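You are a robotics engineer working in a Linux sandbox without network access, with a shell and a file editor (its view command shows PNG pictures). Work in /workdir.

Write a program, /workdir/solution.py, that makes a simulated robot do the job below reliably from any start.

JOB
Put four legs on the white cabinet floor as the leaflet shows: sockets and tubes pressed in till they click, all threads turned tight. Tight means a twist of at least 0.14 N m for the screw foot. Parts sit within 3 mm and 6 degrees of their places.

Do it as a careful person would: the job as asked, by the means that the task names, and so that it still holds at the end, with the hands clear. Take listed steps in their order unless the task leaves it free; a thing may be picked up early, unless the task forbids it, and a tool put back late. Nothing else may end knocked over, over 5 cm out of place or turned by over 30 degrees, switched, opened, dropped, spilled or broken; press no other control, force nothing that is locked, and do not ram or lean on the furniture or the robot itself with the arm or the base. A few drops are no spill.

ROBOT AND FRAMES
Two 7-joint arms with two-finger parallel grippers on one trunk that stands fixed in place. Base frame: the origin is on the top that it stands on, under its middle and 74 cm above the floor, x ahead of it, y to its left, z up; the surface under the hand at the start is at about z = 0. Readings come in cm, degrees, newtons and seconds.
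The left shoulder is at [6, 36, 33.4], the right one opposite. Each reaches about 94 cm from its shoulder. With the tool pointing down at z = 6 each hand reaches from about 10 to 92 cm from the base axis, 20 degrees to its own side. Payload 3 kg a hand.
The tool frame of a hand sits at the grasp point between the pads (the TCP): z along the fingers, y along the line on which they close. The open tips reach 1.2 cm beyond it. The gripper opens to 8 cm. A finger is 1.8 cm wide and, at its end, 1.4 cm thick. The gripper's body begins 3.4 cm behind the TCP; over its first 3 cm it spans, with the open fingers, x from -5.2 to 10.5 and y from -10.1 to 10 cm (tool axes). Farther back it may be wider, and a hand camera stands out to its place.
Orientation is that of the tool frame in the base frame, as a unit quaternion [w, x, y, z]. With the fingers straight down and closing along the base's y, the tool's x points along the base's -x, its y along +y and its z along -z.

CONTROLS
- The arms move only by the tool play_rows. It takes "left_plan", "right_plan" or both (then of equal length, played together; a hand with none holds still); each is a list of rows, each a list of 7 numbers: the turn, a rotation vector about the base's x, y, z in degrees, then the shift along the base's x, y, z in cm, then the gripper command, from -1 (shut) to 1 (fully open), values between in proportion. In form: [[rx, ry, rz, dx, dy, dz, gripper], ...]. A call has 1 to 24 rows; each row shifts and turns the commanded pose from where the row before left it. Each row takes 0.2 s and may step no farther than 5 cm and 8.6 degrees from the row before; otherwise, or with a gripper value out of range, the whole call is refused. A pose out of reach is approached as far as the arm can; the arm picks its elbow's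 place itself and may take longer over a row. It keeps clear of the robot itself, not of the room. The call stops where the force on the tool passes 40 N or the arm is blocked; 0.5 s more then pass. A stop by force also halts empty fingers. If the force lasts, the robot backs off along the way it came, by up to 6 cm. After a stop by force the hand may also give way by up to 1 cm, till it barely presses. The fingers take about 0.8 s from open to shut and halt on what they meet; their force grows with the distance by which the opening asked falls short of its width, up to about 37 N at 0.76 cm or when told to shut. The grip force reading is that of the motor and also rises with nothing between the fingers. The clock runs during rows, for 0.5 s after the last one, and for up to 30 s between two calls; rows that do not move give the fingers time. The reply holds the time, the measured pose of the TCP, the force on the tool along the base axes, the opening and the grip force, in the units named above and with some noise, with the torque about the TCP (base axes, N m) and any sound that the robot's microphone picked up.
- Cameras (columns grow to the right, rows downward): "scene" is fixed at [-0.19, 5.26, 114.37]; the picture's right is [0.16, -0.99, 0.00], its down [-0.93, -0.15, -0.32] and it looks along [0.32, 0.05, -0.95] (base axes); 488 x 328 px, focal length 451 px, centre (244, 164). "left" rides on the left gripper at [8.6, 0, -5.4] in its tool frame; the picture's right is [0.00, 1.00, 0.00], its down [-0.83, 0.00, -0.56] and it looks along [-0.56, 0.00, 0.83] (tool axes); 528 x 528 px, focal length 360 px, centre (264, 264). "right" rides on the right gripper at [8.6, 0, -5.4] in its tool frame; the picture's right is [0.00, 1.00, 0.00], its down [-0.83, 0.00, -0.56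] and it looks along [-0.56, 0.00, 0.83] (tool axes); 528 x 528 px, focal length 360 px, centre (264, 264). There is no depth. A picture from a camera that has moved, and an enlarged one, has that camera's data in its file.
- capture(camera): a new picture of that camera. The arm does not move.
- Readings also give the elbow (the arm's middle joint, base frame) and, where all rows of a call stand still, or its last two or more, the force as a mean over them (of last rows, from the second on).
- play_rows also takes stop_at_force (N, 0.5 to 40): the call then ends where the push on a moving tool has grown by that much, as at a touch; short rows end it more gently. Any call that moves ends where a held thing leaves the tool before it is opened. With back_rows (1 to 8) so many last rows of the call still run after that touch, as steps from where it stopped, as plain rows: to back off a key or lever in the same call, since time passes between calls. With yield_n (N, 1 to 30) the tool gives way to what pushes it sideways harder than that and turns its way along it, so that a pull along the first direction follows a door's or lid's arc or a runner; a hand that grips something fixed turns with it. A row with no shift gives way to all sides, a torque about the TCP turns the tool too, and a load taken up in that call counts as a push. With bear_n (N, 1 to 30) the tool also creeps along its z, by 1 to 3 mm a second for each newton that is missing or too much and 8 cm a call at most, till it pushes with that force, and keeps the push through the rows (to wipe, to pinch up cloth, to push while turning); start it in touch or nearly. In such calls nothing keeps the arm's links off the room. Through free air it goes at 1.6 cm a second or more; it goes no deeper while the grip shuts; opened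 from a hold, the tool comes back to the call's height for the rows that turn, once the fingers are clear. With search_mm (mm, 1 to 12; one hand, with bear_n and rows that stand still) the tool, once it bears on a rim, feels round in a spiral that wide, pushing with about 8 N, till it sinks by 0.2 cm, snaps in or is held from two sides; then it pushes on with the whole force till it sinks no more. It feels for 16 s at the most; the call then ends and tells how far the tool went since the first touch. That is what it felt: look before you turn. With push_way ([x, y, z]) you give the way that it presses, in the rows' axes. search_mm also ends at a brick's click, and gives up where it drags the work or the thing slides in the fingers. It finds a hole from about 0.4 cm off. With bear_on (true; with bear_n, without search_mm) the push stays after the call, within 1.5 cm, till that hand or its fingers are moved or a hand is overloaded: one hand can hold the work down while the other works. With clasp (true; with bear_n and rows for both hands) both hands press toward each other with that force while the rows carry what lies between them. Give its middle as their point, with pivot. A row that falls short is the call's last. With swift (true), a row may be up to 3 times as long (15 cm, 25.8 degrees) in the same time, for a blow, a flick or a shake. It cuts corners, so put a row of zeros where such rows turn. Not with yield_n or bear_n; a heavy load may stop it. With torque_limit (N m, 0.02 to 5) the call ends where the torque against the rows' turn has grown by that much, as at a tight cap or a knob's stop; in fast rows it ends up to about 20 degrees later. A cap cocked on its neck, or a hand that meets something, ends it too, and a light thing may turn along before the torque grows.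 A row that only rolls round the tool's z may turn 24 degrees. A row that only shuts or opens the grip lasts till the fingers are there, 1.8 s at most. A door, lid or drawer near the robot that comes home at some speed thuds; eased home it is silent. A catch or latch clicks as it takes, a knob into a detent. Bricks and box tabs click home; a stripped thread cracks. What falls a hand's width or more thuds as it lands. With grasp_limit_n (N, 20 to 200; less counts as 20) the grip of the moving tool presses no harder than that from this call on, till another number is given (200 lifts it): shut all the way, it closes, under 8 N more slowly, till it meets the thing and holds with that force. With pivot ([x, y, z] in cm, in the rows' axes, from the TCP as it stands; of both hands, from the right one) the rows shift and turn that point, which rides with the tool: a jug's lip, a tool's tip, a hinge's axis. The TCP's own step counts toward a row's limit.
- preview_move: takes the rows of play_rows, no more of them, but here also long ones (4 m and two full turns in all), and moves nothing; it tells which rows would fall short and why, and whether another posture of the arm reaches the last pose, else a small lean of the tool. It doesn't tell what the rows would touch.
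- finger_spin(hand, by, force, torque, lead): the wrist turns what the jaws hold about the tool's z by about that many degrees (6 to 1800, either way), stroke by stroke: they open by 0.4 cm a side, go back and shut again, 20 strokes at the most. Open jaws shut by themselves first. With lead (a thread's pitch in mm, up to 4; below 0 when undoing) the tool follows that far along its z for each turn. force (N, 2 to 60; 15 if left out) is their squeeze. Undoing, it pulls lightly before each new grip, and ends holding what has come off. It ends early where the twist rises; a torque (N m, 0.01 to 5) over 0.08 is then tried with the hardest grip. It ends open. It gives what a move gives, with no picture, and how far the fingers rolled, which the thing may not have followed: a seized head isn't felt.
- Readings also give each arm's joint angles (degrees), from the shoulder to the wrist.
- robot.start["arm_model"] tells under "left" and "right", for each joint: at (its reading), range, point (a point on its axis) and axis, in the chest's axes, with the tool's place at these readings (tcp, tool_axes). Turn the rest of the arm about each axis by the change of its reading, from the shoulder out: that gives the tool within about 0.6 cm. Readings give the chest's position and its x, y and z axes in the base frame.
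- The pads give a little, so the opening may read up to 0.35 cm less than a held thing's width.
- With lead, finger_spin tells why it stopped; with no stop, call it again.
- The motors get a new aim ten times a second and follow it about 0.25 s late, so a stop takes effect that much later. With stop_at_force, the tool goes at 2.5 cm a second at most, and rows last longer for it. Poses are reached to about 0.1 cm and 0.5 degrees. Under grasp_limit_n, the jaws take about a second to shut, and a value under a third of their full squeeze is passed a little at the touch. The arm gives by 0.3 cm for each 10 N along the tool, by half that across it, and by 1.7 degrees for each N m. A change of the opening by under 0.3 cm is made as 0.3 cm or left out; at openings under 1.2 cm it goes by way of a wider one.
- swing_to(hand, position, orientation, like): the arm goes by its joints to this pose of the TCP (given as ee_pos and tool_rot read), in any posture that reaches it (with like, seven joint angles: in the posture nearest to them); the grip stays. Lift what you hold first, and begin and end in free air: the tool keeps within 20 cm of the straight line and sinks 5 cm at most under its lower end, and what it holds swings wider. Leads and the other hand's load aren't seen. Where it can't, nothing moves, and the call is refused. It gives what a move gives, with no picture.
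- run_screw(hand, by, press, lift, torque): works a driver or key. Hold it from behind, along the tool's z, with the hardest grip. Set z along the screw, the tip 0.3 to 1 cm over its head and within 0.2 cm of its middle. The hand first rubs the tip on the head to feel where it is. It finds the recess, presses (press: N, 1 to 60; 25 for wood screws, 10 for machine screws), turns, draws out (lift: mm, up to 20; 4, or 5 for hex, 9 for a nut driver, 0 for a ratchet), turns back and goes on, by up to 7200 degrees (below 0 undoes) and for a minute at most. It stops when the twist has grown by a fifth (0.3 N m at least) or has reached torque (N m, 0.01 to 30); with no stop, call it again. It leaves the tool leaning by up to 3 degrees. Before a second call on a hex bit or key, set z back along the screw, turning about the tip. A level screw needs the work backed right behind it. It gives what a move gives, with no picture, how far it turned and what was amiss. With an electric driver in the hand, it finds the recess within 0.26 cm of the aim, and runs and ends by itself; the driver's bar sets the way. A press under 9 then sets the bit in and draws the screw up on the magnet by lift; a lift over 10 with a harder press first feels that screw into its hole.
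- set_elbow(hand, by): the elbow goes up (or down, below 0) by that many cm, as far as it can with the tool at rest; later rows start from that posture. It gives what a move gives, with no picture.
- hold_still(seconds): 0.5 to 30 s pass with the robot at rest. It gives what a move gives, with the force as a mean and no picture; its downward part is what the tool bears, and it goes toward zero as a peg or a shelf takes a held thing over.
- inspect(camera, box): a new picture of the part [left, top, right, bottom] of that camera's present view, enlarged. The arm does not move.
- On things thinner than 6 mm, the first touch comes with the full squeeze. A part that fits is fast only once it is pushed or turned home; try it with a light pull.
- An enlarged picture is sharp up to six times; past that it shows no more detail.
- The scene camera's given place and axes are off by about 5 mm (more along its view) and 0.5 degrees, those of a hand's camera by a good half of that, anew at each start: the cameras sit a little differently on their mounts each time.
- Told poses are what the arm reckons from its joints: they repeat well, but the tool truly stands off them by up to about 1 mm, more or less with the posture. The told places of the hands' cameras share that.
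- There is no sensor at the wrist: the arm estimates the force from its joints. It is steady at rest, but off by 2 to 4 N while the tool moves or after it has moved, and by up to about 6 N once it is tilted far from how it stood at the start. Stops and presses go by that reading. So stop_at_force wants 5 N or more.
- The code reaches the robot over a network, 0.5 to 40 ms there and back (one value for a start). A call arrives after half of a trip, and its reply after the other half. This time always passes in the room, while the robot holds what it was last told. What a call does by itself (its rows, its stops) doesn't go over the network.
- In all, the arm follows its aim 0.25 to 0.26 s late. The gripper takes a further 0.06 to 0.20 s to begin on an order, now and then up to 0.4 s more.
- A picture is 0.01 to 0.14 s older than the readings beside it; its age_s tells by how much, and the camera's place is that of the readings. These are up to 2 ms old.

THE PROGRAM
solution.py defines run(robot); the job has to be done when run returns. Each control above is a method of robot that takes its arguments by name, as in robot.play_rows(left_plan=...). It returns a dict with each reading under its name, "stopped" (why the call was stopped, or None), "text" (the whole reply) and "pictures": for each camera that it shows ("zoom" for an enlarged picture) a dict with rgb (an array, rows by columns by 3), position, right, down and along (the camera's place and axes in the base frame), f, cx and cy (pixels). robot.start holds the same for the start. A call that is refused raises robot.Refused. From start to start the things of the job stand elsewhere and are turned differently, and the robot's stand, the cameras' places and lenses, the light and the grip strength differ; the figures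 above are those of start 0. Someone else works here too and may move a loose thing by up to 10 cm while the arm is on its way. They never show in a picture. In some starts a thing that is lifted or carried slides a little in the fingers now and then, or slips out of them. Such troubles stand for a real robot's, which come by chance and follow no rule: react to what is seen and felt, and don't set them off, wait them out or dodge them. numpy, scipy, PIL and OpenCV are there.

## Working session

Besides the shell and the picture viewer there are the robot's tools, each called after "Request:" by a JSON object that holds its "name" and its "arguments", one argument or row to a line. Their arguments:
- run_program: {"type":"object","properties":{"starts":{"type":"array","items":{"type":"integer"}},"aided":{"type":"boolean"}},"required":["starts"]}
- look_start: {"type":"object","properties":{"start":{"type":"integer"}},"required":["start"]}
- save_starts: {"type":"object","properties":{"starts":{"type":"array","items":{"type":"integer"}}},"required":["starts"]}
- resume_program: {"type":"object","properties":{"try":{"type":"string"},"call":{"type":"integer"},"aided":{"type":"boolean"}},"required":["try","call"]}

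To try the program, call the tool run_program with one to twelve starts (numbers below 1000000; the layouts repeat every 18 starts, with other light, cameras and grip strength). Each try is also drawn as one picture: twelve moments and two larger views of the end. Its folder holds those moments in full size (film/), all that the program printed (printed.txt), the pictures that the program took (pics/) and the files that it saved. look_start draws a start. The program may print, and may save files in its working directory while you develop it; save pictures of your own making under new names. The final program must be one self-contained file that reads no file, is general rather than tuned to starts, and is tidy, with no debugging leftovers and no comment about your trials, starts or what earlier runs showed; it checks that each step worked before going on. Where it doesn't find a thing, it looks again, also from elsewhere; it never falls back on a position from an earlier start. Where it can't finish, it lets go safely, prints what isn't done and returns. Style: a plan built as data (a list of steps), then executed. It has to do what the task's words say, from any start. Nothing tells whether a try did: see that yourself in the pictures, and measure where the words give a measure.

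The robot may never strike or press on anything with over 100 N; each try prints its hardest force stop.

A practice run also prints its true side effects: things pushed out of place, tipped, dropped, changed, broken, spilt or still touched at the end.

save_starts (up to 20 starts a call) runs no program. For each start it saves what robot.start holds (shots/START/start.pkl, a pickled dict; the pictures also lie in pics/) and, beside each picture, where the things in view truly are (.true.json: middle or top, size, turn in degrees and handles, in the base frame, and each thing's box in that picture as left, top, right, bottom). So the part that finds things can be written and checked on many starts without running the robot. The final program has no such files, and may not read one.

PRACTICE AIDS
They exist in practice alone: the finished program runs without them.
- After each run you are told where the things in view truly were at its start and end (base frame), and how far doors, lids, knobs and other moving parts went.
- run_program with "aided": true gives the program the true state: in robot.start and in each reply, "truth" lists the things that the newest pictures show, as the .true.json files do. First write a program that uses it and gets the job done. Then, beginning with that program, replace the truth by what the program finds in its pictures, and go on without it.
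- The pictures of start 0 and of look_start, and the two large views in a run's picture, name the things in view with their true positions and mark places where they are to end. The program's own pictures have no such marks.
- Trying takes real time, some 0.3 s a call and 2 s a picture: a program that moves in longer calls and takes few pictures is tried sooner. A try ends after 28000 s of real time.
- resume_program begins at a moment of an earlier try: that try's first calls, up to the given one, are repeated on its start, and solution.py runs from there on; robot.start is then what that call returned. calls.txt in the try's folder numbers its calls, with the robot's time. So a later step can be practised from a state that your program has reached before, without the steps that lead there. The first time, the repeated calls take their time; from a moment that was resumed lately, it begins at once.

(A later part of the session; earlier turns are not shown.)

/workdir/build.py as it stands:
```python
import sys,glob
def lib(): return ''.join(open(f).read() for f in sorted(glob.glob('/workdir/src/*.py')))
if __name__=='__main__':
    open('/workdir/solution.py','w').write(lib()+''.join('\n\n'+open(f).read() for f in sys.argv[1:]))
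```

```bash
cd /workdir && python build.py && wc solution.py && cp solution.py solution_052.py && grep -n "trace\|TRACE\|pickle\|open(" solution.py | head; sed -n 1,420p solution.py
```

```text
  2279  13643 111368 solution.py
1594:def ways_into_the_open(space, part):
1611:    ways, costs, ground = ways_into_the_open(space, part)
"""Put four legs (socket, tube, screw foot) on the white cabinet floor.

The hand cameras find the floor by its holes and the loose parts by their outlines. Every
grasp and every path is planned against that picture of the table, and every step is checked
by sight, sound or touch before the next one begins.

Lengths are in cm and angles in degrees. A pose is a 4 x 4 matrix in the base frame.
"""
import contextlib
import functools
import itertools
from dataclasses import dataclass, field

import cv2
import numpy as np
from scipy.optimize import least_squares
from scipy.sparse.csgraph import dijkstra
from scipy.spatial.distance import cdist
from scipy.spatial.transform import Rotation


class Setback(Exception):
    """A step did not work out; it may be tried again after a fresh look."""


# --------------------------------------------------------------------------------------------
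# Geometry
# --------------------------------------------------------------------------------------------

X, Y, UP = np.eye(3)
TOOL_DOWN = np.diag([-1.0, 1.0, -1.0])


def length(vectors):
    return np.linalg.norm(vectors, axis=-1)


def unit(vectors):
    return vectors / np.maximum(length(vectors), 1e-9)[..., None]


def combine(*choices):
    """Every combination of some choices, as one flat array for each of them."""
    return [grid.ravel() for grid in np.meshgrid(*choices)]


def turn(axis, degrees):
    """Rotation matrices about a unit axis, one for each angle."""
    angle = np.radians(degrees)[..., None, None]
    cross = np.cross(np.eye(3), axis)
    return np.eye(3) + np.sin(angle) * cross + (1 - np.cos(angle)) * (cross @ cross)


def pose(position=(0, 0, 0), rotation=np.eye(3)):
    position = np.asarray(position, float)
    result = np.zeros(np.broadcast_shapes(position.shape[:-1], rotation.shape[:-2]) + (4, 4))
    result[..., :3, :3], result[..., :3, 3], result[..., 3, 3] = rotation, position, 1
    return result


def nudge(six):
    """The pose given by a shift (cm) and a rotation vector (radians)."""
    return pose(six[:3], Rotation.from_rotvec(six[3:]).as_matrix())


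def shifted(poses, shift):
    return pose(poses[..., :3, 3] + shift, poses[..., :3, :3])


def place_points(poses, points):
    return points @ np.swapaxes(poses[..., :3, :3], -1, -2) + poses[..., None, :3, 3]


def difference(start, end):
    """Shift (cm) and rotation vector (degrees) that lead from one pose to another."""
    rotation = end[..., :3, :3] @ np.swapaxes(start[..., :3, :3], -1, -2)
    return (end[..., :3, 3] - start[..., :3, 3],
            Rotation.from_matrix(rotation).as_rotvec(degrees=True))


def angle_between(a, b):
    return np.degrees(np.arccos(np.clip(np.sum(unit(a) * unit(b), axis=-1), -1, 1)))


def tilt_of(poses):
    return angle_between(poses[..., :3, 2], UP)


def frame_from(first, second):
    """The rotation whose x is the first direction and whose y lies toward the second."""
    x = unit(first)
    z = unit(np.cross(x, second))
    return np.stack(np.broadcast_arrays(x, np.cross(z, x), z), axis=-1)


def tool_rotation(yaw=0.0, pitch=0.0, roll=0.0):
    """Fingers down, then leaning; at a positive pitch the camera's side of the hand is up."""
    return turn(UP, yaw) @ turn(X, roll) @ turn(Y, pitch) @ TOOL_DOWN


class Solid:
    """A box with rounded upright edges; fully rounded, it is a cylinder."""

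    def __init__(self, where, half, rounding=0.0):
        self.pose, self.half, self.rounding = where, np.asarray(half, float), rounding
        reach = np.abs(where[:3, :3]) @ self.half
        self.low, self.high = where[:3, 3] - reach, where[:3, 3] + reach

    def moved(self, by):
        return Solid(by @ self.pose, self.half, self.rounding)

    def distance(self, points):
        x, y, z = (np.abs((points - self.pose[:3, 3]) @ self.pose[:3, :3]) - self.half).T
        x, y = x + self.rounding, y + self.rounding
        side = (np.hypot(np.maximum(x, 0), np.maximum(y, 0))
                + np.minimum(np.maximum(x, y), 0) - self.rounding)
        return (np.hypot(np.maximum(side, 0), np.maximum(z, 0))
                + np.minimum(np.maximum(side, z), 0)).T

    def blocks(self, points, eye):
        """Whether the solid stands between each point and an eye."""
        start = self.pose[:3, :3].T @ (points - self.pose[:3, 3]).T
        way = self.pose[:3, :3].T @ (eye - points).T + 1e-9
        middles, spans = -start / way, np.abs((self.half[:, None] - 0.03) / way)
        enter, leave = (middles - spans).max(0, initial=0), (middles + spans).min(0, initial=1)
        nearest = np.clip(-np.sum(start[:2] * way[:2], 0) / np.sum(way[:2] ** 2, 0), enter, leave)
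        radius = np.hypot(*self.half[:2] - self.rounding) + self.rounding - 0.03
        return (enter < leave) & (np.hypot(*start[:2] + nearest * way[:2]) < radius)

    def outline(self, spacing):
        """Points round the cross-section and their outward normals, in the solid's frame."""
        inner = self.half[:2] - self.rounding
        count = max(2, round(self.rounding * np.pi / 2 / spacing))
        corner = (np.arange(count) + 0.5) * 90 / count
        points, normals = [], []
        for quarter, sign in enumerate(([1, 1], [-1, 1], [-1, -1], [1, -1])):
            arc = turn(UP, 90 * quarter + corner)[:, :2, 0]
            if self.rounding:
                points.append(inner * sign + self.rounding * arc)
                normals.append(arc)
            out, along = turn(UP, 90.0 * quarter)[:2, :2].T
            steps = int(np.ceil(2 * inner[1 - quarter % 2] / spacing))
            offsets = ((np.arange(steps) + 0.5) * 2 / max(steps, 1) - 1) * inner[1 - quarter % 2]
            points.append(out * self.half[:2] + offsets[:, None] * along)
            normals.append(np.tile(out, (steps, 1)))
        return [np.pad(np.concatenate(rows), ((0, 0), (0, 1))) for rows in (points, normals)]

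    def rims(self, spacing=0.5):
        """Points round both end faces: enough to span the solid."""
        ring = (self.outline(spacing)[0] if self.rounding else
                np.array([[1, 1, 0], [1, -1, 0], [-1, 1, 0], [-1, -1, 0]]) * self.half)
        end = UP * self.half
        return place_points(self.pose, np.concatenate([ring + end, ring - end]))

    def skin(self, spacing):
        """Points all over the surface of a plain box."""
        steps = [np.linspace(-1, 1, int(np.ceil(2 * h / spacing)) + 1) for h in self.half]
        grid = np.array(list(itertools.product(*steps)))
        return place_points(self.pose, grid[np.abs(grid).max(1) == 1] * self.half)


def box(xs, ys, zs, rounding=0.0):
    spans = np.array([xs, ys, zs], float)
    return Solid(pose(spans.mean(1)), np.abs(spans[:, 1] - spans[:, 0]) / 2, rounding)


def cylinder(radius, zs, x=0.0, y=0.0):
    return box((x - radius, x + radius), (y - radius, y + radius), zs, radius)


def clearance(solids, points, reach=4.0):
    """Distance of each point from the nearest solid, counted up to the reach."""
    flat = points.reshape(-1, 3)
    gaps = np.full(len(flat), float(reach))
    x, y, z = np.ascontiguousarray(flat.T)
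    low, high = flat.min(0, initial=1e3) - reach, flat.max(0, initial=-1e3) + reach
    for solid in solids:
        if (solid.low > high).any() or (solid.high < low).any():
            continue
        (x0, y0, z0), (x1, y1, z1) = solid.low - reach, solid.high + reach
        near = np.flatnonzero((x > x0) & (x < x1) & (y > y0) & (y < y1) & (z > z0) & (z < z1))
        gaps[near] = np.minimum(gaps[near], solid.distance(flat[near]))
    return gaps.reshape(points.shape[:-1])


def ball_gaps(points, centres, radii):
    """Distance of each point from the nearest of some balls."""
    squared = (np.sum(points ** 2, -1)[..., :, None] + np.sum(centres ** 2, -1)[..., None, :]
               - 2 * points @ np.swapaxes(centres, -1, -2))
    return (np.sqrt(np.maximum(squared, 0)) - radii).min(-1)


# --------------------------------------------------------------------------------------------
# The kit
# --------------------------------------------------------------------------------------------

EDGE_SPACING = 0.3


@dataclass(eq=False)
class Kind:
    """The shape of a part. Its origin is its middle; z points up once it is fitted."""
    name: str
    solids: list
    mouths: list = field(default_factory=list)      # (radius, z) of rims round its hollows
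    bore: float = 0.0       # radius of a hole right through it
    ribs: list = field(default_factory=list)        # in the fingers' way, but hard to see
    grips: list = field(default_factory=list)       # (width, x, z, cost) where the pads may hold it
    pinches: list = field(default_factory=list)     # (width, z, radius) for holding it end to end
    rests: tuple = ()       # tilts about its x at which it lies still on a flat top
    round: bool = True      # it fits at any turn about its z; else at two, half a turn apart
    dark: bool = True       # its colour tells it from what it lies on
    snaps: bool = True      # it clicks as it goes home
    seat: float = 0.0       # height of its middle over the floor's top when it is home
    entry: float = 0.0      # it meets the mouth of its place this far above home
    loose: float = 0.0      # and slides in without force until this far above home
    push: float = 0.0       # N with which the hand bears on it as it goes in

    def __post_init__(self):
        self.points = np.concatenate([solid.rims(1.0) for solid in self.solids])
        self.edges = [edges_of(solid) for solid in self.solids]
        for radius, z in self.mouths:
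            self.edges.append(edges_of(cylinder(radius, (z - 0.01, z)))[:, -1:])


def edges_of(solid):
    """Rings round a solid from end to end, as points and the normals of its side there."""
    ring, normals = solid.outline(EDGE_SPACING)
    heights = np.linspace(-1, 1, int(2 * solid.half[2] / EDGE_SPACING) + 2) * solid.half[2]
    order = np.argsort(np.arctan2(ring[:, 1], ring[:, 0]))
    points = ring[order] + heights[:, None, None] * UP + solid.pose[:3, 3]
    return np.stack(np.broadcast_arrays(points, normals[order]))


def socket_rib(angle):
    sloping = pose(rotation=turn(UP, angle)) @ pose((2.2, 0, 0), turn(Y, 50.0))
    return box((-1.1, 1.1), (-0.15, 0.15), (-0.4, 0.4)).moved(sloping)


SOCKET = Kind('socket',
              [box((-4.16, 4.16), (-2.65, 2.65), (-1.05, -0.59), 0.8), cylinder(1.95, (-0.59, 2.0)),
               cylinder(0.46, (-2.07, -1.07), x=3.2), cylinder(0.46, (-2.07, -1.07), x=-3.2)],
              mouths=[(1.5, 2.0)], ribs=[socket_rib(a) for a in (25.0, -25.0, 155.0, -155.0)],
              grips=[(3.9, 0, 0.9, 0), (3.9, 0, 1.4, 0.4), (3.9, 0, 1.8, 1.5),
                     (5.3, 0, -0.8, 2), (0.9, 3.2, -2.25, 3), (0.9, -3.2, -2.25, 3)],
              pinches=[(3.05, 0.5, 1.7)], rests=(0, 25, 104, 180), round=False,
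              seat=1.07, entry=1.0, loose=0.12, push=30)
TUBE = Kind('tube', [cylinder(1.72, (-1.92, 4.05)), cylinder(1.5, (-4.04, -1.92))],
            mouths=[(1.08, 4.06), (1.0, -4.0)], bore=1.08,
            grips=[(3.4, 0, z, abs(z - 1) / 5) for z in (-1, 0, 1, 2, 3.1)] + [(3.0, 0, -3.2, 1)],
            rests=(0, 90, 180), seat=5.0, entry=2.1, loose=0.12, push=30)
FOOT = Kind('foot', [cylinder(2.52, (0.86, 2.25)), cylinder(1.02, (-2.21, 0.86))],
            mouths=[(2.0, 2.26)],
            grips=[(5.1, 0, 1.5, 0), (2.0, 0, -0.7, 0.3), (2.0, 0, -1.4, 0.8)],
            rests=(0, 64, 90, 180), snaps=False, seat=8.42, entry=2.85, loose=1.2, push=9)
KINDS = (SOCKET, TUBE, FOOT)
THREAD_PITCH = 0.3
TIGHTENING_TORQUE = 0.35    # N m: over the 0.14 asked for by more than the reading's doubt

LEAFLET = Kind('leaflet', [
    box((-0.1, 0.1), (-21, 21), (-28.2, 0)).moved(pose((0, 0, 26.5), turn(Y, lean)))
    for lean in (20.0, -20.0)] + [box((-9.7, 9.7), (-21, 21), (-0.1, 0.2))])

# The floor's frame has its origin in the middle of its top face.
BOARD_HEIGHT, FLOOR_HEIGHT = 1.5, 3.3
LEGS = {'far right': np.array([7.5, -11.5, 0]), 'far left': np.array([7.5, 11.5, 0]),
        'near left': np.array([-7.5, 11.5, 0]), 'near right': np.array([-7.5, -11.5, 0])}
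LEG_PLACES = np.array(list(LEGS.values()))
HOLES = np.concatenate([LEG_PLACES - 3.2 * X, LEG_PLACES + 3.2 * X])
HOLE_RADIUS = 0.48
FLOOR = box((-13.2, 13.2), (-16.5, 16.5), (-9, 0))
BOARD = box((-14.7, 18.3), (-43, 43), (-9, BOARD_HEIGHT - FLOOR_HEIGHT))
HOLDERS = [box((x - long / 2, x + long / 2), (y - wide / 2, y + wide / 2), (-1.8, top))
           for x, long, wide, top in [(-5.7, 9, 4.2, -0.5), (4.3, 4.6, 4.6, -0.6),
                                      (13, 4.2, 4.2, 0.2)]
           for y in (-35, -24.5, 24.5, 35)]
BRACKETS = [box((x * 10.2, x * 14.2), (y * 13.5, y * 17.5), (-1.8, -0.7))
            for x in (-1, 1) for y in (-1, 1)]


@dataclass(eq=False)
class Part:
    """One piece of the kit, where it is thought to be."""
    kind: Kind
    pose: np.ndarray
    fitted: bool = False    # it stands in its place on the floor
    quality: float = 0.0    # how well the pictures bear out its pose
    layings: int = 0        # how often it has been laid down in the open

    @property
    def middle(self):
        return self.pose[:3, 3]

    @property
    def tip(self):
        """The middle of the end that goes in first."""
        return self.middle + self.kind.points[:, 2].min() * self.pose[:3, 2]

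    def solids(self):
        return [solid.moved(self.pose) for solid in self.kind.solids + self.kind.ribs]

# --------------------------------------------------------------------------------------------
# The robot's body
# --------------------------------------------------------------------------------------------

TABLE = box((-200, 200), (-200, 200), (-50, 0))
CAMERA_POST = [cylinder(4.8, (0, 9)), box((-12.7, 7.4), (-2.7, 2.7), (8.8, 11.3)),
               cylinder(1.8, (0, 105)).moved(pose((-0.3, 0, 11), turn(Y, -12.7)))]
CAMERA_MOUNT = pose((8.6, 0, -5.4), np.array([Y, unit(np.array([-0.827, 0, -0.562])),
                                              unit(np.array([-0.562, 0, 0.827]))]).T)
HOUSING = box((-2.1, 2.1), (-10.1, 10.1), (-11, -3.4))
PLUG = box((-5.2, -2.9), (-1.7, 1.7), (-8.3, -4.5))
CAMERA = box((-1.5, 1.5), (-1.2, 1.2), (-2.4, 0)).moved(CAMERA_MOUNT)
PALM = np.concatenate([HOUSING.skin(2.3), PLUG.skin(2.0), CAMERA.skin(1.6),
                       np.linspace((3, 0, -9), (8, 0, -7), 4)])
FINGERTIP = np.array([(x * (0.9 if z < 1.1 else 0.55), y, z) for x in (-1, -0.5, 0, 0.5, 1)
                      for y in (0, 0.7, 1.4) for z in (1.2, 0.85, 0.15, -0.6)])
FINGER_SHANK = np.array([(x, y, z) for x in (-1.1, 0, 1.1) for y, z in (
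    (1.8, -1.4), (2.4, -2.4), (2.4, -3.3), (1.1, -1.5), (0.9, -2.4))])
HAND_OUTLINE = np.concatenate([HOUSING.skin(5.1), PLUG.rims(), CAMERA.rims(),
                               np.linspace((0, -5.4, 1), (0, 5.4, 1), 5)])
HAND_BALLS = np.array([(0, y, -7, 4.2) for y in np.linspace(-7.5, 7.5, 5)]
                      + [(0, y, -1, 2.6) for y in np.linspace(-4.5, 4.5, 4)]
                      + [(-3.5, 0, -6.4, 3), (5, 0, -8, 2.5), (9.2, 0, -6.6, 2.5)])
PAD_MIDDLE = 0.3            # how far the pads' middle lies beyond the TCP
EMPTY_OPENING = 0.4         # no part is as thin as this


def finger_solids(opening):
    return [solid for side in (-1, 1) for solid in (
        box((-0.95, 0.95), side * (opening / 2 + np.array([0, 1.5])), (-0.7, 1.25)),
        box((-1.15, 1.15), side * (opening / 2 + np.array([0.6, 2.0])), (-1.6, -0.6)),
        box((-1.2, 1.2), side * (opening / 2 + np.array([0.9, 2.6])), (-3.5, -1.6)))]


def finger_points(opening):
    """Points on both fingers in the tool frame, for one opening or for many."""
    outward = np.multiply.outer(opening, Y / 2)[..., None, :]
    finger = np.concatenate([FINGERTIP, FINGER_SHANK]) + outward
    return np.concatenate([finger, finger * [1, -1, 1]], axis=-2)


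def base_solids(shoulder):
    """The fixed foot of an arm."""
    solids = [cylinder(7.5, (0, 6)), cylinder(6.6, (6, 14)), box((-15.5, 1), (-9.6, 9.6), (0, 1.5)),
              box((-15.5, 0), (-8.4, 8.4), (0, 5)), box((-15.5, 0), (-7.2, 7.2), (0, 11))]
    return [solid.moved(pose(shoulder * [1, 1, 0])) for solid in solids]


class Chain:
    """Kinematics and bulk of one arm."""

    # Its balls: up to the elbow, up to the wrist, from the shoulder on, from the wrist on.
    TRUNK, LIMB, MOVING, WRIST = slice(17), slice(26), slice(8, None), slice(26, None)

    def __init__(self, model, chest):
        self.low, self.high = np.array(model['range']).T
        self.axes, self.points = unit(np.array(model['axis'])), np.array(model['point']) + chest
        rotation = Rotation.from_matrix(np.array(model['tool_axes']).T).as_matrix()
        self.tool = pose(np.array(model['tcp']) + chest, rotation)
        self.tool, self.points, axes = self.forward(-np.array(model['at']))
        self.axes = np.round(axes)
        self.shoulder = self.points[1]
        self.side = np.sign(self.shoulder[1])

    def forward(self, joints):
        """The tool's pose, and a point on each joint's axis with that axis."""
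        rotation, shift, points, axes = np.eye(3), np.zeros(joints.shape[:-1] + (3,)), [], []
        for index, (point, axis) in enumerate(zip(self.points, self.axes)):
            points.append(rotation @ point + shift)
            rotation = rotation @ turn(axis, joints[..., index])
            axes.append(rotation @ axis)
            shift = points[-1] - rotation @ point
        return pose(shift, rotation) @ self.tool, np.stack(points, -2), np.stack(axes, -2)

    def margin(self, joints):
        return np.minimum(joints - self.low, self.high - joints)

    def postures(self, tools, step=8.0, least_margin=5.0):
        """Joint angles that reach each tool pose, and the index of the pose that each reaches.

        With the last joint given, the wrist's place fixes the elbow's angle, and the forearm
        has to stand at a right angle to the sixth axis: that leaves four closed-form answers.
        """
        spins = np.arange(self.low[6] + least_margin + 1, self.high[6] - least_margin, step)
        which, last = combine(np.arange(len(tools)), spins)
        hand = tools[which] @ np.linalg.inv(self.tool)
        link6 = hand[:, :3, :3] @ turn(self.axes[6], -last)
        flange = place_points(hand, self.points[6:])[:, 0]
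        span = flange + link6 @ (self.points[5] - self.points[6]) - self.shoulder
        upper, lower = self.points[3] - self.shoulder, self.points[5] - self.points[3]
        cosine = ((np.sum(span ** 2, 1) - upper @ upper - lower @ lower)
                  / (2 * length(upper) * length(lower)))
        elbow = np.degrees(np.arccos(np.clip(cosine, -1, 1))) + angle_between(upper, lower)
        bend = turn(self.axes[3], elbow)
        rest_span, rest_forearm = upper + bend @ lower, bend @ UP
        sixth = link6 @ self.axes[5]
        frame = frame_from(span, sixth)
        along = np.sum(unit(rest_span) * rest_forearm, 1)
        across = -along * np.sum(sixth * frame[..., 0], 1) / np.sum(sixth * frame[..., 1], 1)
        aside = 1 - along ** 2 - across ** 2
        found = []
        for sign, lean in itertools.product((1, -1), repeat=2):
            local = np.stack([along, across, sign * np.sqrt(np.maximum(aside, 0))], 1)
            forearm = np.einsum('nij,nj->ni', frame, local)
            arm = frame_from(span, forearm) @ np.swapaxes(frame_from(rest_span, rest_forearm), 1, 2)
            wrist = np.swapaxes(arm @ bend, 1, 2) @ link6
            joints = np.degrees(np.stack([
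                np.arctan2(lean * arm[:, 1, 2], lean * arm[:, 0, 2]),
                lean * np.arccos(np.clip(arm[:, 2, 2], -1, 1)),
                np.arctan2(lean * arm[:, 2, 1], -lean * arm[:, 2, 0]), np.zeros(len(arm)),
                np.arctan2(-wrist[:, 0, 1], wrist[:, 1, 1]),
                np.arctan2(-wrist[:, 2, 0], wrist[:, 2, 2]), np.zeros(len(arm))], 1))
            joints *= self.axes.sum(1)
            joints[:, 3], joints[:, 6] = elbow, last
            good = (np.abs(cosine) < 1) & (aside > 0) & (self.margin(joints).min(1) > least_margin)
            found.append((joints[good], which[good]))
        return [np.concatenate(column) for column in zip(*found)]

    def jacobian(self, joints):
```

```bash
cd /workdir && awk '$1>1490 && $1<1600' runs/051_start263/log.txt | cut -c1-220 | head -70
```

```text
1495.2    check_in_place -> ([173], 'foot [41.2  13.64 11.75] t3 q0.78', array([0.12, 0.03, 3.06]), 'err [0.   0.14 0.05] tilt 3.1/0') (0.0s cpu)
1495.2  fit_part ======== foot [-7.5 11.5  0. ] call 819
1495.2    next_grasp -> left foot [47.85 33.38  3.66] t14 q0.47 fit c1.5 w5.1 z1.5 s0.0 p30 slant19 o7.3 (0.8s cpu)
1503.5    recognise -> (np.False_, [174, 175], 'foot [47.84 33.02  3.74] t3 q0.60', 'err [ 0.04  0.12 -0.06] tilt 3.3/0', 'last 0.68') (0.3s cpu)
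1515.0    recognise -> (np.True_, [174, 175, 176], 'foot [47.89 33.01  3.77] t1 q0.49', 'err [ 0.09  0.11 -0.03] tilt 1.5/0', 'last 0.48') (0.5s cpu)
1515.0   pick_up right foot [47.89 33.01  3.77] t1 q0.49 fit c1.9 w5.1 z1.5 s0.0 p-15 slant15 o7.3
1525.6    shut o5.11
1527.3    . play_r [20] [47.87 32.89  8.79] F [1.  1.1 0.1] o1.98 ['stopped in row 2 (right hand): the held thing left the tool']
1527.3   pick_up -> o1.98 (0.0s cpu)
1527.3     SETBACK in carry : the foot cannot be put down as it is held view 176 call 840
1527.3  lay_aside 
1527.3    SETBACK in carry : the foot slipped out of the fingers view 176 call 840
1527.3  survey 
1588.8   FLOOR  q [1.1  1.09 0.4 ] xy 0.07 z 0.08 at [33.77  2.    3.34] tilt 0.2 legs [41.24 -9.51  3.37] [41.29 13.49  3.31] [26.29 13.52  3.31] [26.24 -9.48  3.38]
1588.8   note_parts -> views [177, 178, 179, 180, 181, 182, 183, 184, 185, 186, 187, 188, 189, 190, 191, 192, 193, 194]
1588.8  fit_part ======== foot [-7.5 11.5  0. ] call 896
1588.8    next_grasp -> left foot [48.14 33.25  3.8 ] t11 q0.43 fit c1.4 w5.1 z1.5 s0.0 p30 slant21 o7.3 (1.0s cpu)
```

```bash
cd /workdir && sed -n 420,900p solution.py
```

```text
    def jacobian(self, joints):
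        tool, points, axes = self.forward(joints)
        levers = np.cross(axes, tool[..., None, :3, 3] - points) / 40
        return tool, np.swapaxes(np.concatenate([levers, axes], -1), -1, -2)

    def follow(self, joints, goals, steps=6):
        """The postures that straight rows lead through, and how far they end from the goals."""
        start = self.forward(joints)[0]
        shift, rotation = difference(start, goals)
        path = []
        for share in np.minimum(np.arange(1, steps + 2) / steps, 1):
            turned = Rotation.from_rotvec(share * rotation, degrees=True).as_matrix()
            tool, jacobian = self.jacobian(joints)
            aim = pose(start[:, :3, 3] + share * shift, turned @ start[:, :3, :3])
            to_go = difference(tool, aim)
            error = np.concatenate([to_go[0] / 40, np.radians(to_go[1])], 1)[..., None]
            flipped = np.swapaxes(jacobian, 1, 2)
            change = flipped @ np.linalg.solve(jacobian @ flipped + 1e-4 * np.eye(6), error)
            joints = joints + np.degrees(change[..., 0])
            path.append(joints)
        return np.stack(path, 1), length(difference(self.forward(joints)[0], goals)[0])

    def balls(self, joints):
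        """The tool's pose, and centres and radii of balls that cover the links."""
        tool, points, axes = self.forward(joints)
        shoulder, upper_end, elbow, wrist = (points[..., i, :] for i in (1, 2, 3, 5))
        forearm = axes[..., 4, :] * self.axes[4, 2]
        plate = -self.side * axes[..., 5, :] * self.axes[5, 1]
        tcp, sideways, ahead = (tool[..., :3, i] for i in (3, 1, 2))
        links = [
            (shoulder - 18 * UP, shoulder - 5 * UP, 5.8, 4),
            (shoulder - 7 * axes[..., 1, :], shoulder + 7 * axes[..., 1, :], 6.2, 4),
            (0.8 * shoulder + 0.2 * upper_end, 0.25 * shoulder + 0.75 * upper_end, 6.3, 5),
            (elbow - 5.5 * axes[..., 3, :], elbow + 5.5 * axes[..., 3, :], 6.2, 4),
            (wrist - 33 * forearm, wrist - 22 * forearm, 6.2, 3),
            (wrist - 19 * forearm + 3 * plate, wrist - 4 * forearm + 8 * plate, 5.0, 6),
            (wrist - plate, wrist + 7.5 * plate, 5.6, 3),
            (tcp - 24.5 * ahead, tcp - 13 * ahead, 4.9, 4),
            (tcp - 12.5 * ahead - 7.5 * sideways, tcp - 12.5 * ahead + 7.5 * sideways, 2.4, 6)]
        starts, ends, radii, counts = zip(*links)
        centres = [np.linspace(*link, axis=-2) for link in zip(starts, ends, counts)]
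        return tool, np.concatenate(centres, -2), np.repeat(radii, counts)

    def apart(self, joints, other_joints):
        """How far the links stand from each other in two postures, at the most."""
        return length(self.balls(joints)[1] - self.balls(other_joints)[1]).max()


class Arm:
    """One arm with its hand and camera: its latest readings and its plain moves."""

    def __init__(self, robot, name, sounds):
        self.robot, self.name, self.sounds = robot, name, sounds
        self.chain = Chain(robot.start['arm_model'][name], np.array(robot.start['chest position']))
        self.base = base_solids(self.chain.shoulder)
        self.camera_error = np.eye(4)
        self.white = None       # the colour that its camera gives to the floor
        self.grip = 1.0
        self.load = None        # the part in the fingers
        self.hold = None        # its pose in the tool frame
        self.gripped = None     # the same as it was grasped, or as it was after its last slide
        self.trail = []         # postures that it has swung through
        self.refused = []       # postures that it would not swing to
        self.read(robot.start)

    def read(self, reply):
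        w, x, y, z = reply[self.name + '_tool_rot']
        self.tool = pose(reply[self.name + '_ee_pos'], Rotation.from_quat([x, y, z, w]).as_matrix())
        self.joints = np.array(reply[self.name + '_joint angles'])
        self.opening = reply[self.name + '_opening']
        lines = reply.get('text', '').splitlines()
        self.sounds.extend(line for line in lines if line.startswith('heard'))
        if self.load:
            self.load.pose = self.tool @ self.hold
        return reply

    def call(self, control, **arguments):
        try:
            return self.read(getattr(self.robot, control)(**arguments))
        except self.robot.Refused as refusal:
            raise Setback(f'the {self.name} arm refused to move: {refusal}') from None

    def play(self, steps, **options):
        """Play rows of a turn and a shift each; tell why they stopped, if they did."""
        rows = [[*map(float, step), float(self.grip)] for step in steps]
        for first in range(0, len(rows), 24):
            options[self.name + '_plan'] = rows[first:first + 24]
            stopped = self.call('play_rows', **options)['stopped']
            if stopped:
                return stopped
        return None

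    def move(self, goal, pace=2.0, stop_at_force=15):
        """Go straight to a pose, by so many cm a row, unless something is in the way."""
        shift, rotation = difference(self.tool, goal)
        count = int(max(length(shift) / pace, length(rotation) / 6)) + 1
        step = np.concatenate([rotation, shift]) / count
        return self.play([step] * count, stop_at_force=stop_at_force)

    def is_at(self, goal, within=0.4):
        shift, rotation = difference(self.tool, goal)
        return length(shift) < within and length(rotation) < 8 * within

    def settle_at(self, goal, within=0.04):
        """Work off what friction in the joints has left of a move."""
        for _ in range(3):
            if self.is_at(goal, within) or self.move(goal):
                break

    def open_to(self, width):
        self.grip = np.clip(width / 4 - 1, -1, 1)
        self.play(np.zeros((1, 6)))

    def swing(self, joints):
        """Go to a posture by the joints, unless the arm refuses that way."""
        goal = self.chain.forward(joints)[0]
        x, y, z, w = Rotation.from_matrix(goal[:3, :3]).as_quat().tolist()
        try:
            reply = self.robot.swing_to(hand=self.name, position=goal[:3, 3].tolist(),
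                                        orientation=[w, x, y, z], like=joints.tolist())
        except self.robot.Refused:
            return False
        self.trail.append(self.joints)
        self.read(reply)
        self.check_load()
        if not self.is_at(goal, 1.5):
            raise Setback(f'the {self.name} arm was stopped on its way: {reply["stopped"]}')
        return True

    def hop_to(self, posture):
        """Swing along a line in joint space, in hops that bulge too little for the arm to seek
        its own way. The answer tells whether the arm has kept to that line up to its end."""
        for _ in range(20):
            line = np.linspace(self.joints, posture, 25)
            places = self.chain.forward(line)[0][:, :3, 3]
            ends = [end for end in (24, 18, 13, 9, 6, 3) if is_direct(places[:end + 1])] or [1]
            reach = next((end for end in ends if self.swing(line[end])), None)
            if not reach or self.chain.apart(self.joints, line[reach]) > 9:
                self.refused.append(line[reach or ends[-1]])
                break
            if reach == 24:
                return True
        return False

    def check_load(self):
        if self.load and self.opening < EMPTY_OPENING:
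            lost, self.load = self.load, None
            raise Setback(f'the {lost.kind.name} slipped out of the fingers')

    def hand_points(self):
        """Points on the hand and on its load, in the tool frame."""
        load = [place_points(self.hold, self.load.kind.points)] if self.load else []
        return np.concatenate([PALM, finger_points(self.opening), *load])

    def bulk(self, joints):
        """Centres and radii of balls that cover the links and the hand."""
        tool, centres, radii = self.chain.balls(joints)
        return (np.concatenate([centres, place_points(tool, HAND_BALLS[:, :3])]),
                np.concatenate([radii, HAND_BALLS[:, 3]]))


# --------------------------------------------------------------------------------------------
# Moving without touching anything
# --------------------------------------------------------------------------------------------

# The arms stay over the bench, under the head of the post, and do not reach round behind it.
BOUNDS = [box((-200, 200), (-200, -88), (0, 200)), box((100, 200), (-200, 200), (0, 200)),
          box((-200, -38), (-200, 200), (0, 200)), box((-200, 5), (-10, 10), (75, 200)),
          box((-200, -10), (-1, 1), (0, 200))]
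TRAVEL_MARGIN = 2.0
CRAMPED_STRETCH = np.array([14.0, 150.0])   # within it the hand, and the body, regain the margin
WAYS_OUT = 4 * unit(np.array([way for way in itertools.product((-1, 0, 1), repeat=3) if any(way)]))
PARKED = np.array([0.0, -32, 0, 105, 0, 75, 0])
# Where a load may be carried, from the straight line on the bench; the last skirts the leaflet.
LANES = np.array([(0, 0, 16), (0, 0, 21), (0, 0, 28), (-10, 0, 18)])


class Workspace:
    """All that stands on the table, and the ways through it."""

    def __init__(self, robot):
        self.sounds = []        # what has been heard during the present step
        self.arms = [Arm(robot, name, self.sounds) for name in ('left', 'right')]
        self.floor = None       # the floor's pose, once it has been found
        self.bench = TABLE
        self.furniture = []     # floor, board, holders and leaflet
        self.leaflet = []
        self.screen = None      # it stands along the bench's left edge
        self.parts = []
        self.misses = []        # tool poses at which a grasp has failed
        self.vain_presses = 0   # on the part that was put in last
        self.random = np.random.default_rng(0)

    def other(self, arm):
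        return self.arms[arm is self.arms[0]]

    def arm_by(self, point):
        """The arm on whose side of the bench a point lies."""
        return self.arms[int(point[1] < 0)]

    def loose(self, kinds=KINDS):
        return [part for part in self.parts if part.kind in kinds and not part.fitted]

    def fitted(self, kinds=KINDS):
        return [part for part in self.parts if part.kind in kinds and part.fitted]

    def things(self, but=None):
        loads = [but] + [arm.load for arm in self.arms]
        return self.furniture + [solid for part in self.parts if part not in loads
                                 for solid in part.solids()]

    def obstacles(self, but=None):
        bases = [solid for arm in self.arms for solid in arm.base]
        return [TABLE, self.screen, *BOUNDS, *CAMERA_POST, *bases, *self.things(but)]

    def body_room(self, arm, joints, other_joints=PARKED):
        """How much more room the links have, and the hand beside the robot, than they need.

        The robot's own guard stops an arm a few cm short of either arm.
        """
        other = self.other(arm)
        tool, centres, radii = arm.chain.balls(joints)
        hand, other_arm = place_points(tool, HAND_OUTLINE), other.bulk(other_joints)
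        (links, sizes), (wrist, girths), trunk, limb = (
            (centres[..., span, :], radii[span])
            for span in (Chain.MOVING, Chain.WRIST, Chain.TRUNK, Chain.LIMB))
        gaps = [clearance(self.obstacles(), links, reach=10) - sizes - 1,
                clearance(CAMERA_POST, links, reach=11) - sizes - 2,
                clearance(arm.base + other.base, links, reach=12) - sizes - 3.2,
                clearance(arm.base, hand, reach=6) - 3,
                clearance(other.base, hand, reach=7) - 4.4,
                ball_gaps(links, *other_arm) - sizes - 3.2,
                ball_gaps(hand, *other_arm) - 4.6,
                ball_gaps(hand, *limb) - 4,
                ball_gaps(wrist, *trunk) - girths - 3.2]
        if arm.refused:
            gaps.append(np.abs(joints[..., None, :] - arm.refused).max(-1) / 4 - 2)
        return np.min([gap.min(-1) for gap in gaps], axis=0)

    def travel_room(self, arm, joints):
        """The spare room of the hand and of the body, for swinging through each posture."""
        hand = place_points(arm.chain.forward(joints)[0], arm.hand_points())
        return np.stack([clearance(self.obstacles(), hand).min(-1) - TRAVEL_MARGIN,
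                         self.body_room(arm, joints, self.other(arm).joints)], -1)

    @staticmethod
    def strain(arm, joints):
        """A cost for postures near a joint's end, stretched, bent back, wrung or low."""
        tight = np.maximum(0, 1 - arm.chain.margin(joints) / 25)
        _, lean, upper_twist, bend, lower_twist, wrist, _ = np.moveaxis(joints, -1, 0)
        elbow_height = arm.chain.forward(joints)[1][..., 3, 2]
        beyond = [(55 - bend) / 12, (-45 - lean) / 8, (np.abs(upper_twist) - 85) / 20,
                  (np.abs(lower_twist) - 110) / 30, -wrist / 20, (50 - elbow_height) / 25]
        return 3 * np.sum(tight ** 2, -1) + np.maximum(beyond, 0).sum(0)

    def best_posture(self, arm, tools, costs=0.0, onward=()):
        """The cheapest way to reach one of the tool poses and to go straight on from there.

        Each entry of `onward` holds, for each tool pose, a pose to go to from it. The answer
        is the cost, the index of the pose, and the postures at it and at each onward pose.
        """
        if not len(tools):
            return None
        joints, which = arm.chain.postures(tools, step=8.0 if len(tools) < 30 else 16.0)
        away = np.abs(joints - arm.joints)
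        total = (np.broadcast_to(costs, len(tools))[which] + self.strain(arm, joints)
                 + (away.max(1) + away.mean(1)) / 250)
        order = np.argsort(total)[:640]
        for batch in np.split(order, [40, 160]):
            room = self.body_room(arm, joints[batch]) if len(batch) else batch
            batch, room = batch[room > 0][:40], room[room > 0][:40]
            if not len(batch):
                continue
            stops, cost = [joints[batch]], total[batch]
            for goals in onward:
                path, miss = arm.chain.follow(stops[0], goals[which[batch]])
                fine = (miss < 0.1) & (arm.chain.margin(path).min((1, 2)) > 4)
                on_the_way = self.body_room(arm, path[:, 1::2]).min(1)
                room = np.minimum(room, np.where(fine, on_the_way, -1))
                cost = cost + (self.strain(arm, path).max(1) / 2
                               + np.abs(path[:, -1] - stops[0]).max(1) / 60)
                stops.append(path[:, -1])
            cost = np.where(room > 0, cost + np.maximum(0, 2 - room) / 1.5, np.inf)
            best = np.argmin(cost)
            if np.isfinite(cost[best]):
                return cost[best], which[batch[best]], [stop[best] for stop in stops]
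        return None

    def explore(self, arm, ends, is_free):
        """Grow a tree of free moves from each end; give the postures by which they join."""
        trees = [[[end]] for end in ends]
        for attempt in range(1200):
            trees.reverse()
            target = ends[attempt // 2 % 2] + self.random.normal(size=7) * (25 + attempt / 10)
            target = np.clip(target, arm.chain.low + 5, arm.chain.high - 5)
            branches = []
            for tree in trees:
                nearest = tree[np.argmin(cdist([target], [branch[-1] for branch in tree]))]
                stretch = free_stretch(nearest[-1], target, is_free)
                if len(stretch) < 3:
                    break
                if branches and np.array_equal(stretch[-1], target):
                    return np.array(branches[0][1:] + nearest[1:])
                target = stretch[min(len(stretch) - 2, 20)]
                tree.append(nearest + [target])
                branches.append(tree[-1])
        return np.zeros((0, 7))

    def swing_costs(self, arm, nodes):
        """What it costs to swing between each two of some postures.

        A load is best kept low and far from the bench's edges: it stays there if it falls.
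        """
        places = arm.chain.forward(np.linspace(nodes[:, None], nodes, 7))[0][..., :3, 3]
        middles, toll = (places[1:] + places[:-1]) / 2, 2.0
        if arm.load:
            inland = -self.bench.distance(middles * [1, 1, 0] - 25 * UP)
            toll = (middles[..., 2] / 8) ** 2 * (1 + np.maximum(0, 18 - inland) / 6)
        return cdist(nodes, nodes) + np.sum(toll * length(np.diff(places, axis=0)), 0) + 25

    def route(self, arm, goal):
        """Postures that lead to the goal: straight, over the top, or wherever there is a way."""
        chain, ends = arm.chain, np.array([arm.joints, goal])
        tools, room = chain.forward(ends)[0], self.travel_room(arm, ends)

        def is_free(joints, leeway=0.2):
            """Close to an end that is cramped itself, less room than the margin will do."""
            away = cdist(chain.forward(joints)[0][:, :3, 3], tools[:, :3, 3])
            nearness = np.maximum(0, 1 - away[..., None] / CRAMPED_STRETCH)
            least = (np.minimum(0, room - leeway) * nearness).min(1)
            return np.all(self.travel_room(arm, joints) >= least, axis=1)

        raised = [chain.follow(ends, shifted(tools, rise * UP))[0][:, -1] for rise in (6, 14, 26)]
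        level = [level_way(chain, ends, lane) for lane in LANES if arm.load]
        nodes = np.clip(np.vstack(raised + level + arm.trail[-8:]), chain.low + 5, chain.high - 5)
        nodes = np.concatenate([ends, nodes[is_free(nodes)]])
        for _ in range(3):
            way = cheapest_way(nodes, self.swing_costs(arm, nodes), is_free)
            if way is not None:
                return way
            more = self.explore(arm, ends, functools.partial(is_free, leeway=0.05))
            nodes = np.concatenate([nodes, more])
        arm.refused.append(goal)
        raise Setback(f'no free way was found for the {arm.name} arm')

    def ease(self, arm):
        """While the arm is too cramped to swing, shift the hand toward where it has more room."""
        for _ in range(4):
            now = self.travel_room(arm, arm.joints)
            if now[1] > -0.2:
                break
            goals = shifted(arm.tool, WAYS_OUT)
            path, miss = arm.chain.follow(np.tile(arm.joints, (len(goals), 1)), goals)
            hand, body = self.travel_room(arm, path).T
            fine = ((miss < 0.1) & (arm.chain.margin(path[:, -1]).min(1) > 2)
                    & (hand.min(0) > min(0, now[0] - 0.2)) & (body[-1] > now[1]))
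            if not fine.any():
                break
            arm.move(goals[np.argmax(np.where(fine, body[-1], -np.inf))])

    def travel(self, arm, goal):
        """Swing to a posture, by another way if the arm refuses one."""
        if goal is not PARKED:
            self.park(self.other(arm))
        for _ in range(4):
            self.ease(arm)
            if all(arm.hop_to(posture) for posture in self.route(arm, goal)):
                return
        raise Setback(f'the {arm.name} arm refused the ways that were planned')

    def aim_camera(self, arm, eyes, target, costs=0.0, rolls=np.arange(0.0, 360, 30)):
        """Bring the hand's camera to one of some places, looking at the target, if it can be."""
        upright = frame_from(target - eyes, X + 0.1 * Y)[:, None, :, [1, 2, 0]]
        tools = pose(eyes[:, None], upright @ turn(UP, rolls)) @ np.linalg.inv(CAMERA_MOUNT)
        costs = np.repeat(np.broadcast_to(costs, len(eyes)), len(rolls))
        tools = tools.reshape(-1, 4, 4)
        free = clearance(self.obstacles(), place_points(tools, arm.hand_points())).min(1) > 3
        found = self.best_posture(arm, tools[free], costs[free])
        if found:
            self.travel(arm, found[2][0])
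        return bool(found)

    def park(self, arm):
        """Hold the hand high up at the arm's own side, where it waits while the other works."""
        if np.abs(arm.joints - PARKED).max() > 10:
            self.travel(arm, PARKED)


def screen_at(y):
    return box((-200, 200), (y, 200), (0, 200))


def free_stretch(start, end, is_free):
    """The postures from a start toward an end, as far as they are free."""
    line = np.linspace(start, end, int(np.abs(end - start).max() / 2) + 3)
    return line[:np.argmin(np.append(is_free(line), False))]


def level_way(chain, ends, lane):
    """Postures between two others that take the hand along a straight and level lane."""
    between = np.linspace(*ends, 7)
    tools = chain.forward(between)[0]
    line = np.linspace(*tools[[0, -1], :3, 3], len(tools)) * [1, 1, 0] + lane
    return chain.follow(between, pose(line, tools[:, :3, :3]))[0][:, -1]


def cheapest_way(nodes, costs, is_free):
    """The cheapest free path from the first posture to the second by way of the others."""
    free = set()
    while True:
        totals, before = dijkstra(costs, indices=0, return_predecessors=True)
        if np.isinf(totals[1]):
            return None
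        path = [1]
        while path[0]:
            path.insert(0, before[path[0]])
        for a, b in set(zip(path, path[1:])) - free:
            if not np.array_equal(free_stretch(nodes[a], nodes[b], is_free)[-1:], nodes[[b]]):
                costs[a, b] = costs[b, a] = 0
                break
            free.add((a, b))
        else:
            return nodes[path[1:]]


def is_direct(places):
    chord = np.linspace(places[0], places[-1], len(places))
    return (length(places - chord).max() < 12
            and places[:, 2].min() > min(places[0, 2], places[-1, 2]) - 3)


# --------------------------------------------------------------------------------------------
# Pictures
# --------------------------------------------------------------------------------------------

LEVELS = 4096       # what is worked out from a picture is kept in whole numbers, to save memory


class View:
    """A picture from a hand's camera, with what of the robot stood before it."""

    def __init__(self, picture, arm, other):
        axes = np.array([picture[name] for name in ('right', 'down', 'along')], float).T
        self.arm, self.tool = arm, arm.tool
        self.told = pose(picture['position'], Rotation.from_matrix(axes).as_matrix())
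        self.focal, self.centre = picture['f'], np.array([picture['cx'], picture['cy']]) - 0.5
        self.rgb = np.asarray(picture['rgb'], np.uint8)
        self.fingers = [solid.moved(arm.tool) for solid in finger_solids(arm.opening)]
        own = [values[Chain.LIMB] for values in arm.bulk(arm.joints)]
        self.links = [np.concatenate(pair) for pair in zip(own, other.bulk(other.joints))]
        self.bases = arm.base + other.base + CAMERA_POST
        self.colours = self.rating = self.filling = self.telling = None

    @property
    def pose(self):
        return self.told @ self.arm.camera_error

    @property
    def eye(self):
        return self.pose[:3, 3]

    def project(self, points):
        camera = self.pose
        local = (points - camera[:3, 3]) @ camera[:3, :3]
        return self.centre + self.focal * local[..., :2] / np.maximum(local[..., 2:], 0.5)

    def rays(self, pixels):
        aside, ahead = (pixels - self.centre) / self.focal, np.ones_like(pixels[..., :1])
        return np.concatenate([aside, ahead], -1) @ self.pose[:3, :3].T

    def spots(self, height, step):
        """Where the rays through every so many pixels meet a level plane."""
        rows, columns = (np.arange((step - 1) / 2, size, step) for size in self.rgb.shape[:2])
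        rays = self.rays(np.stack(np.meshgrid(columns, rows), -1))
        return self.eye + rays * (height - self.eye[2]) / np.minimum(rays[..., 2:], -1e-3)

    def shows(self, point, border=0):
        """Whether a point lies in the picture, with nothing of the robot before it."""
        pixel = self.project(point)
        return (np.all((pixel > border) & (pixel < self.rgb.shape[1::-1] - np.array(border)))
                and not self.blocked(point[None])[0])
```

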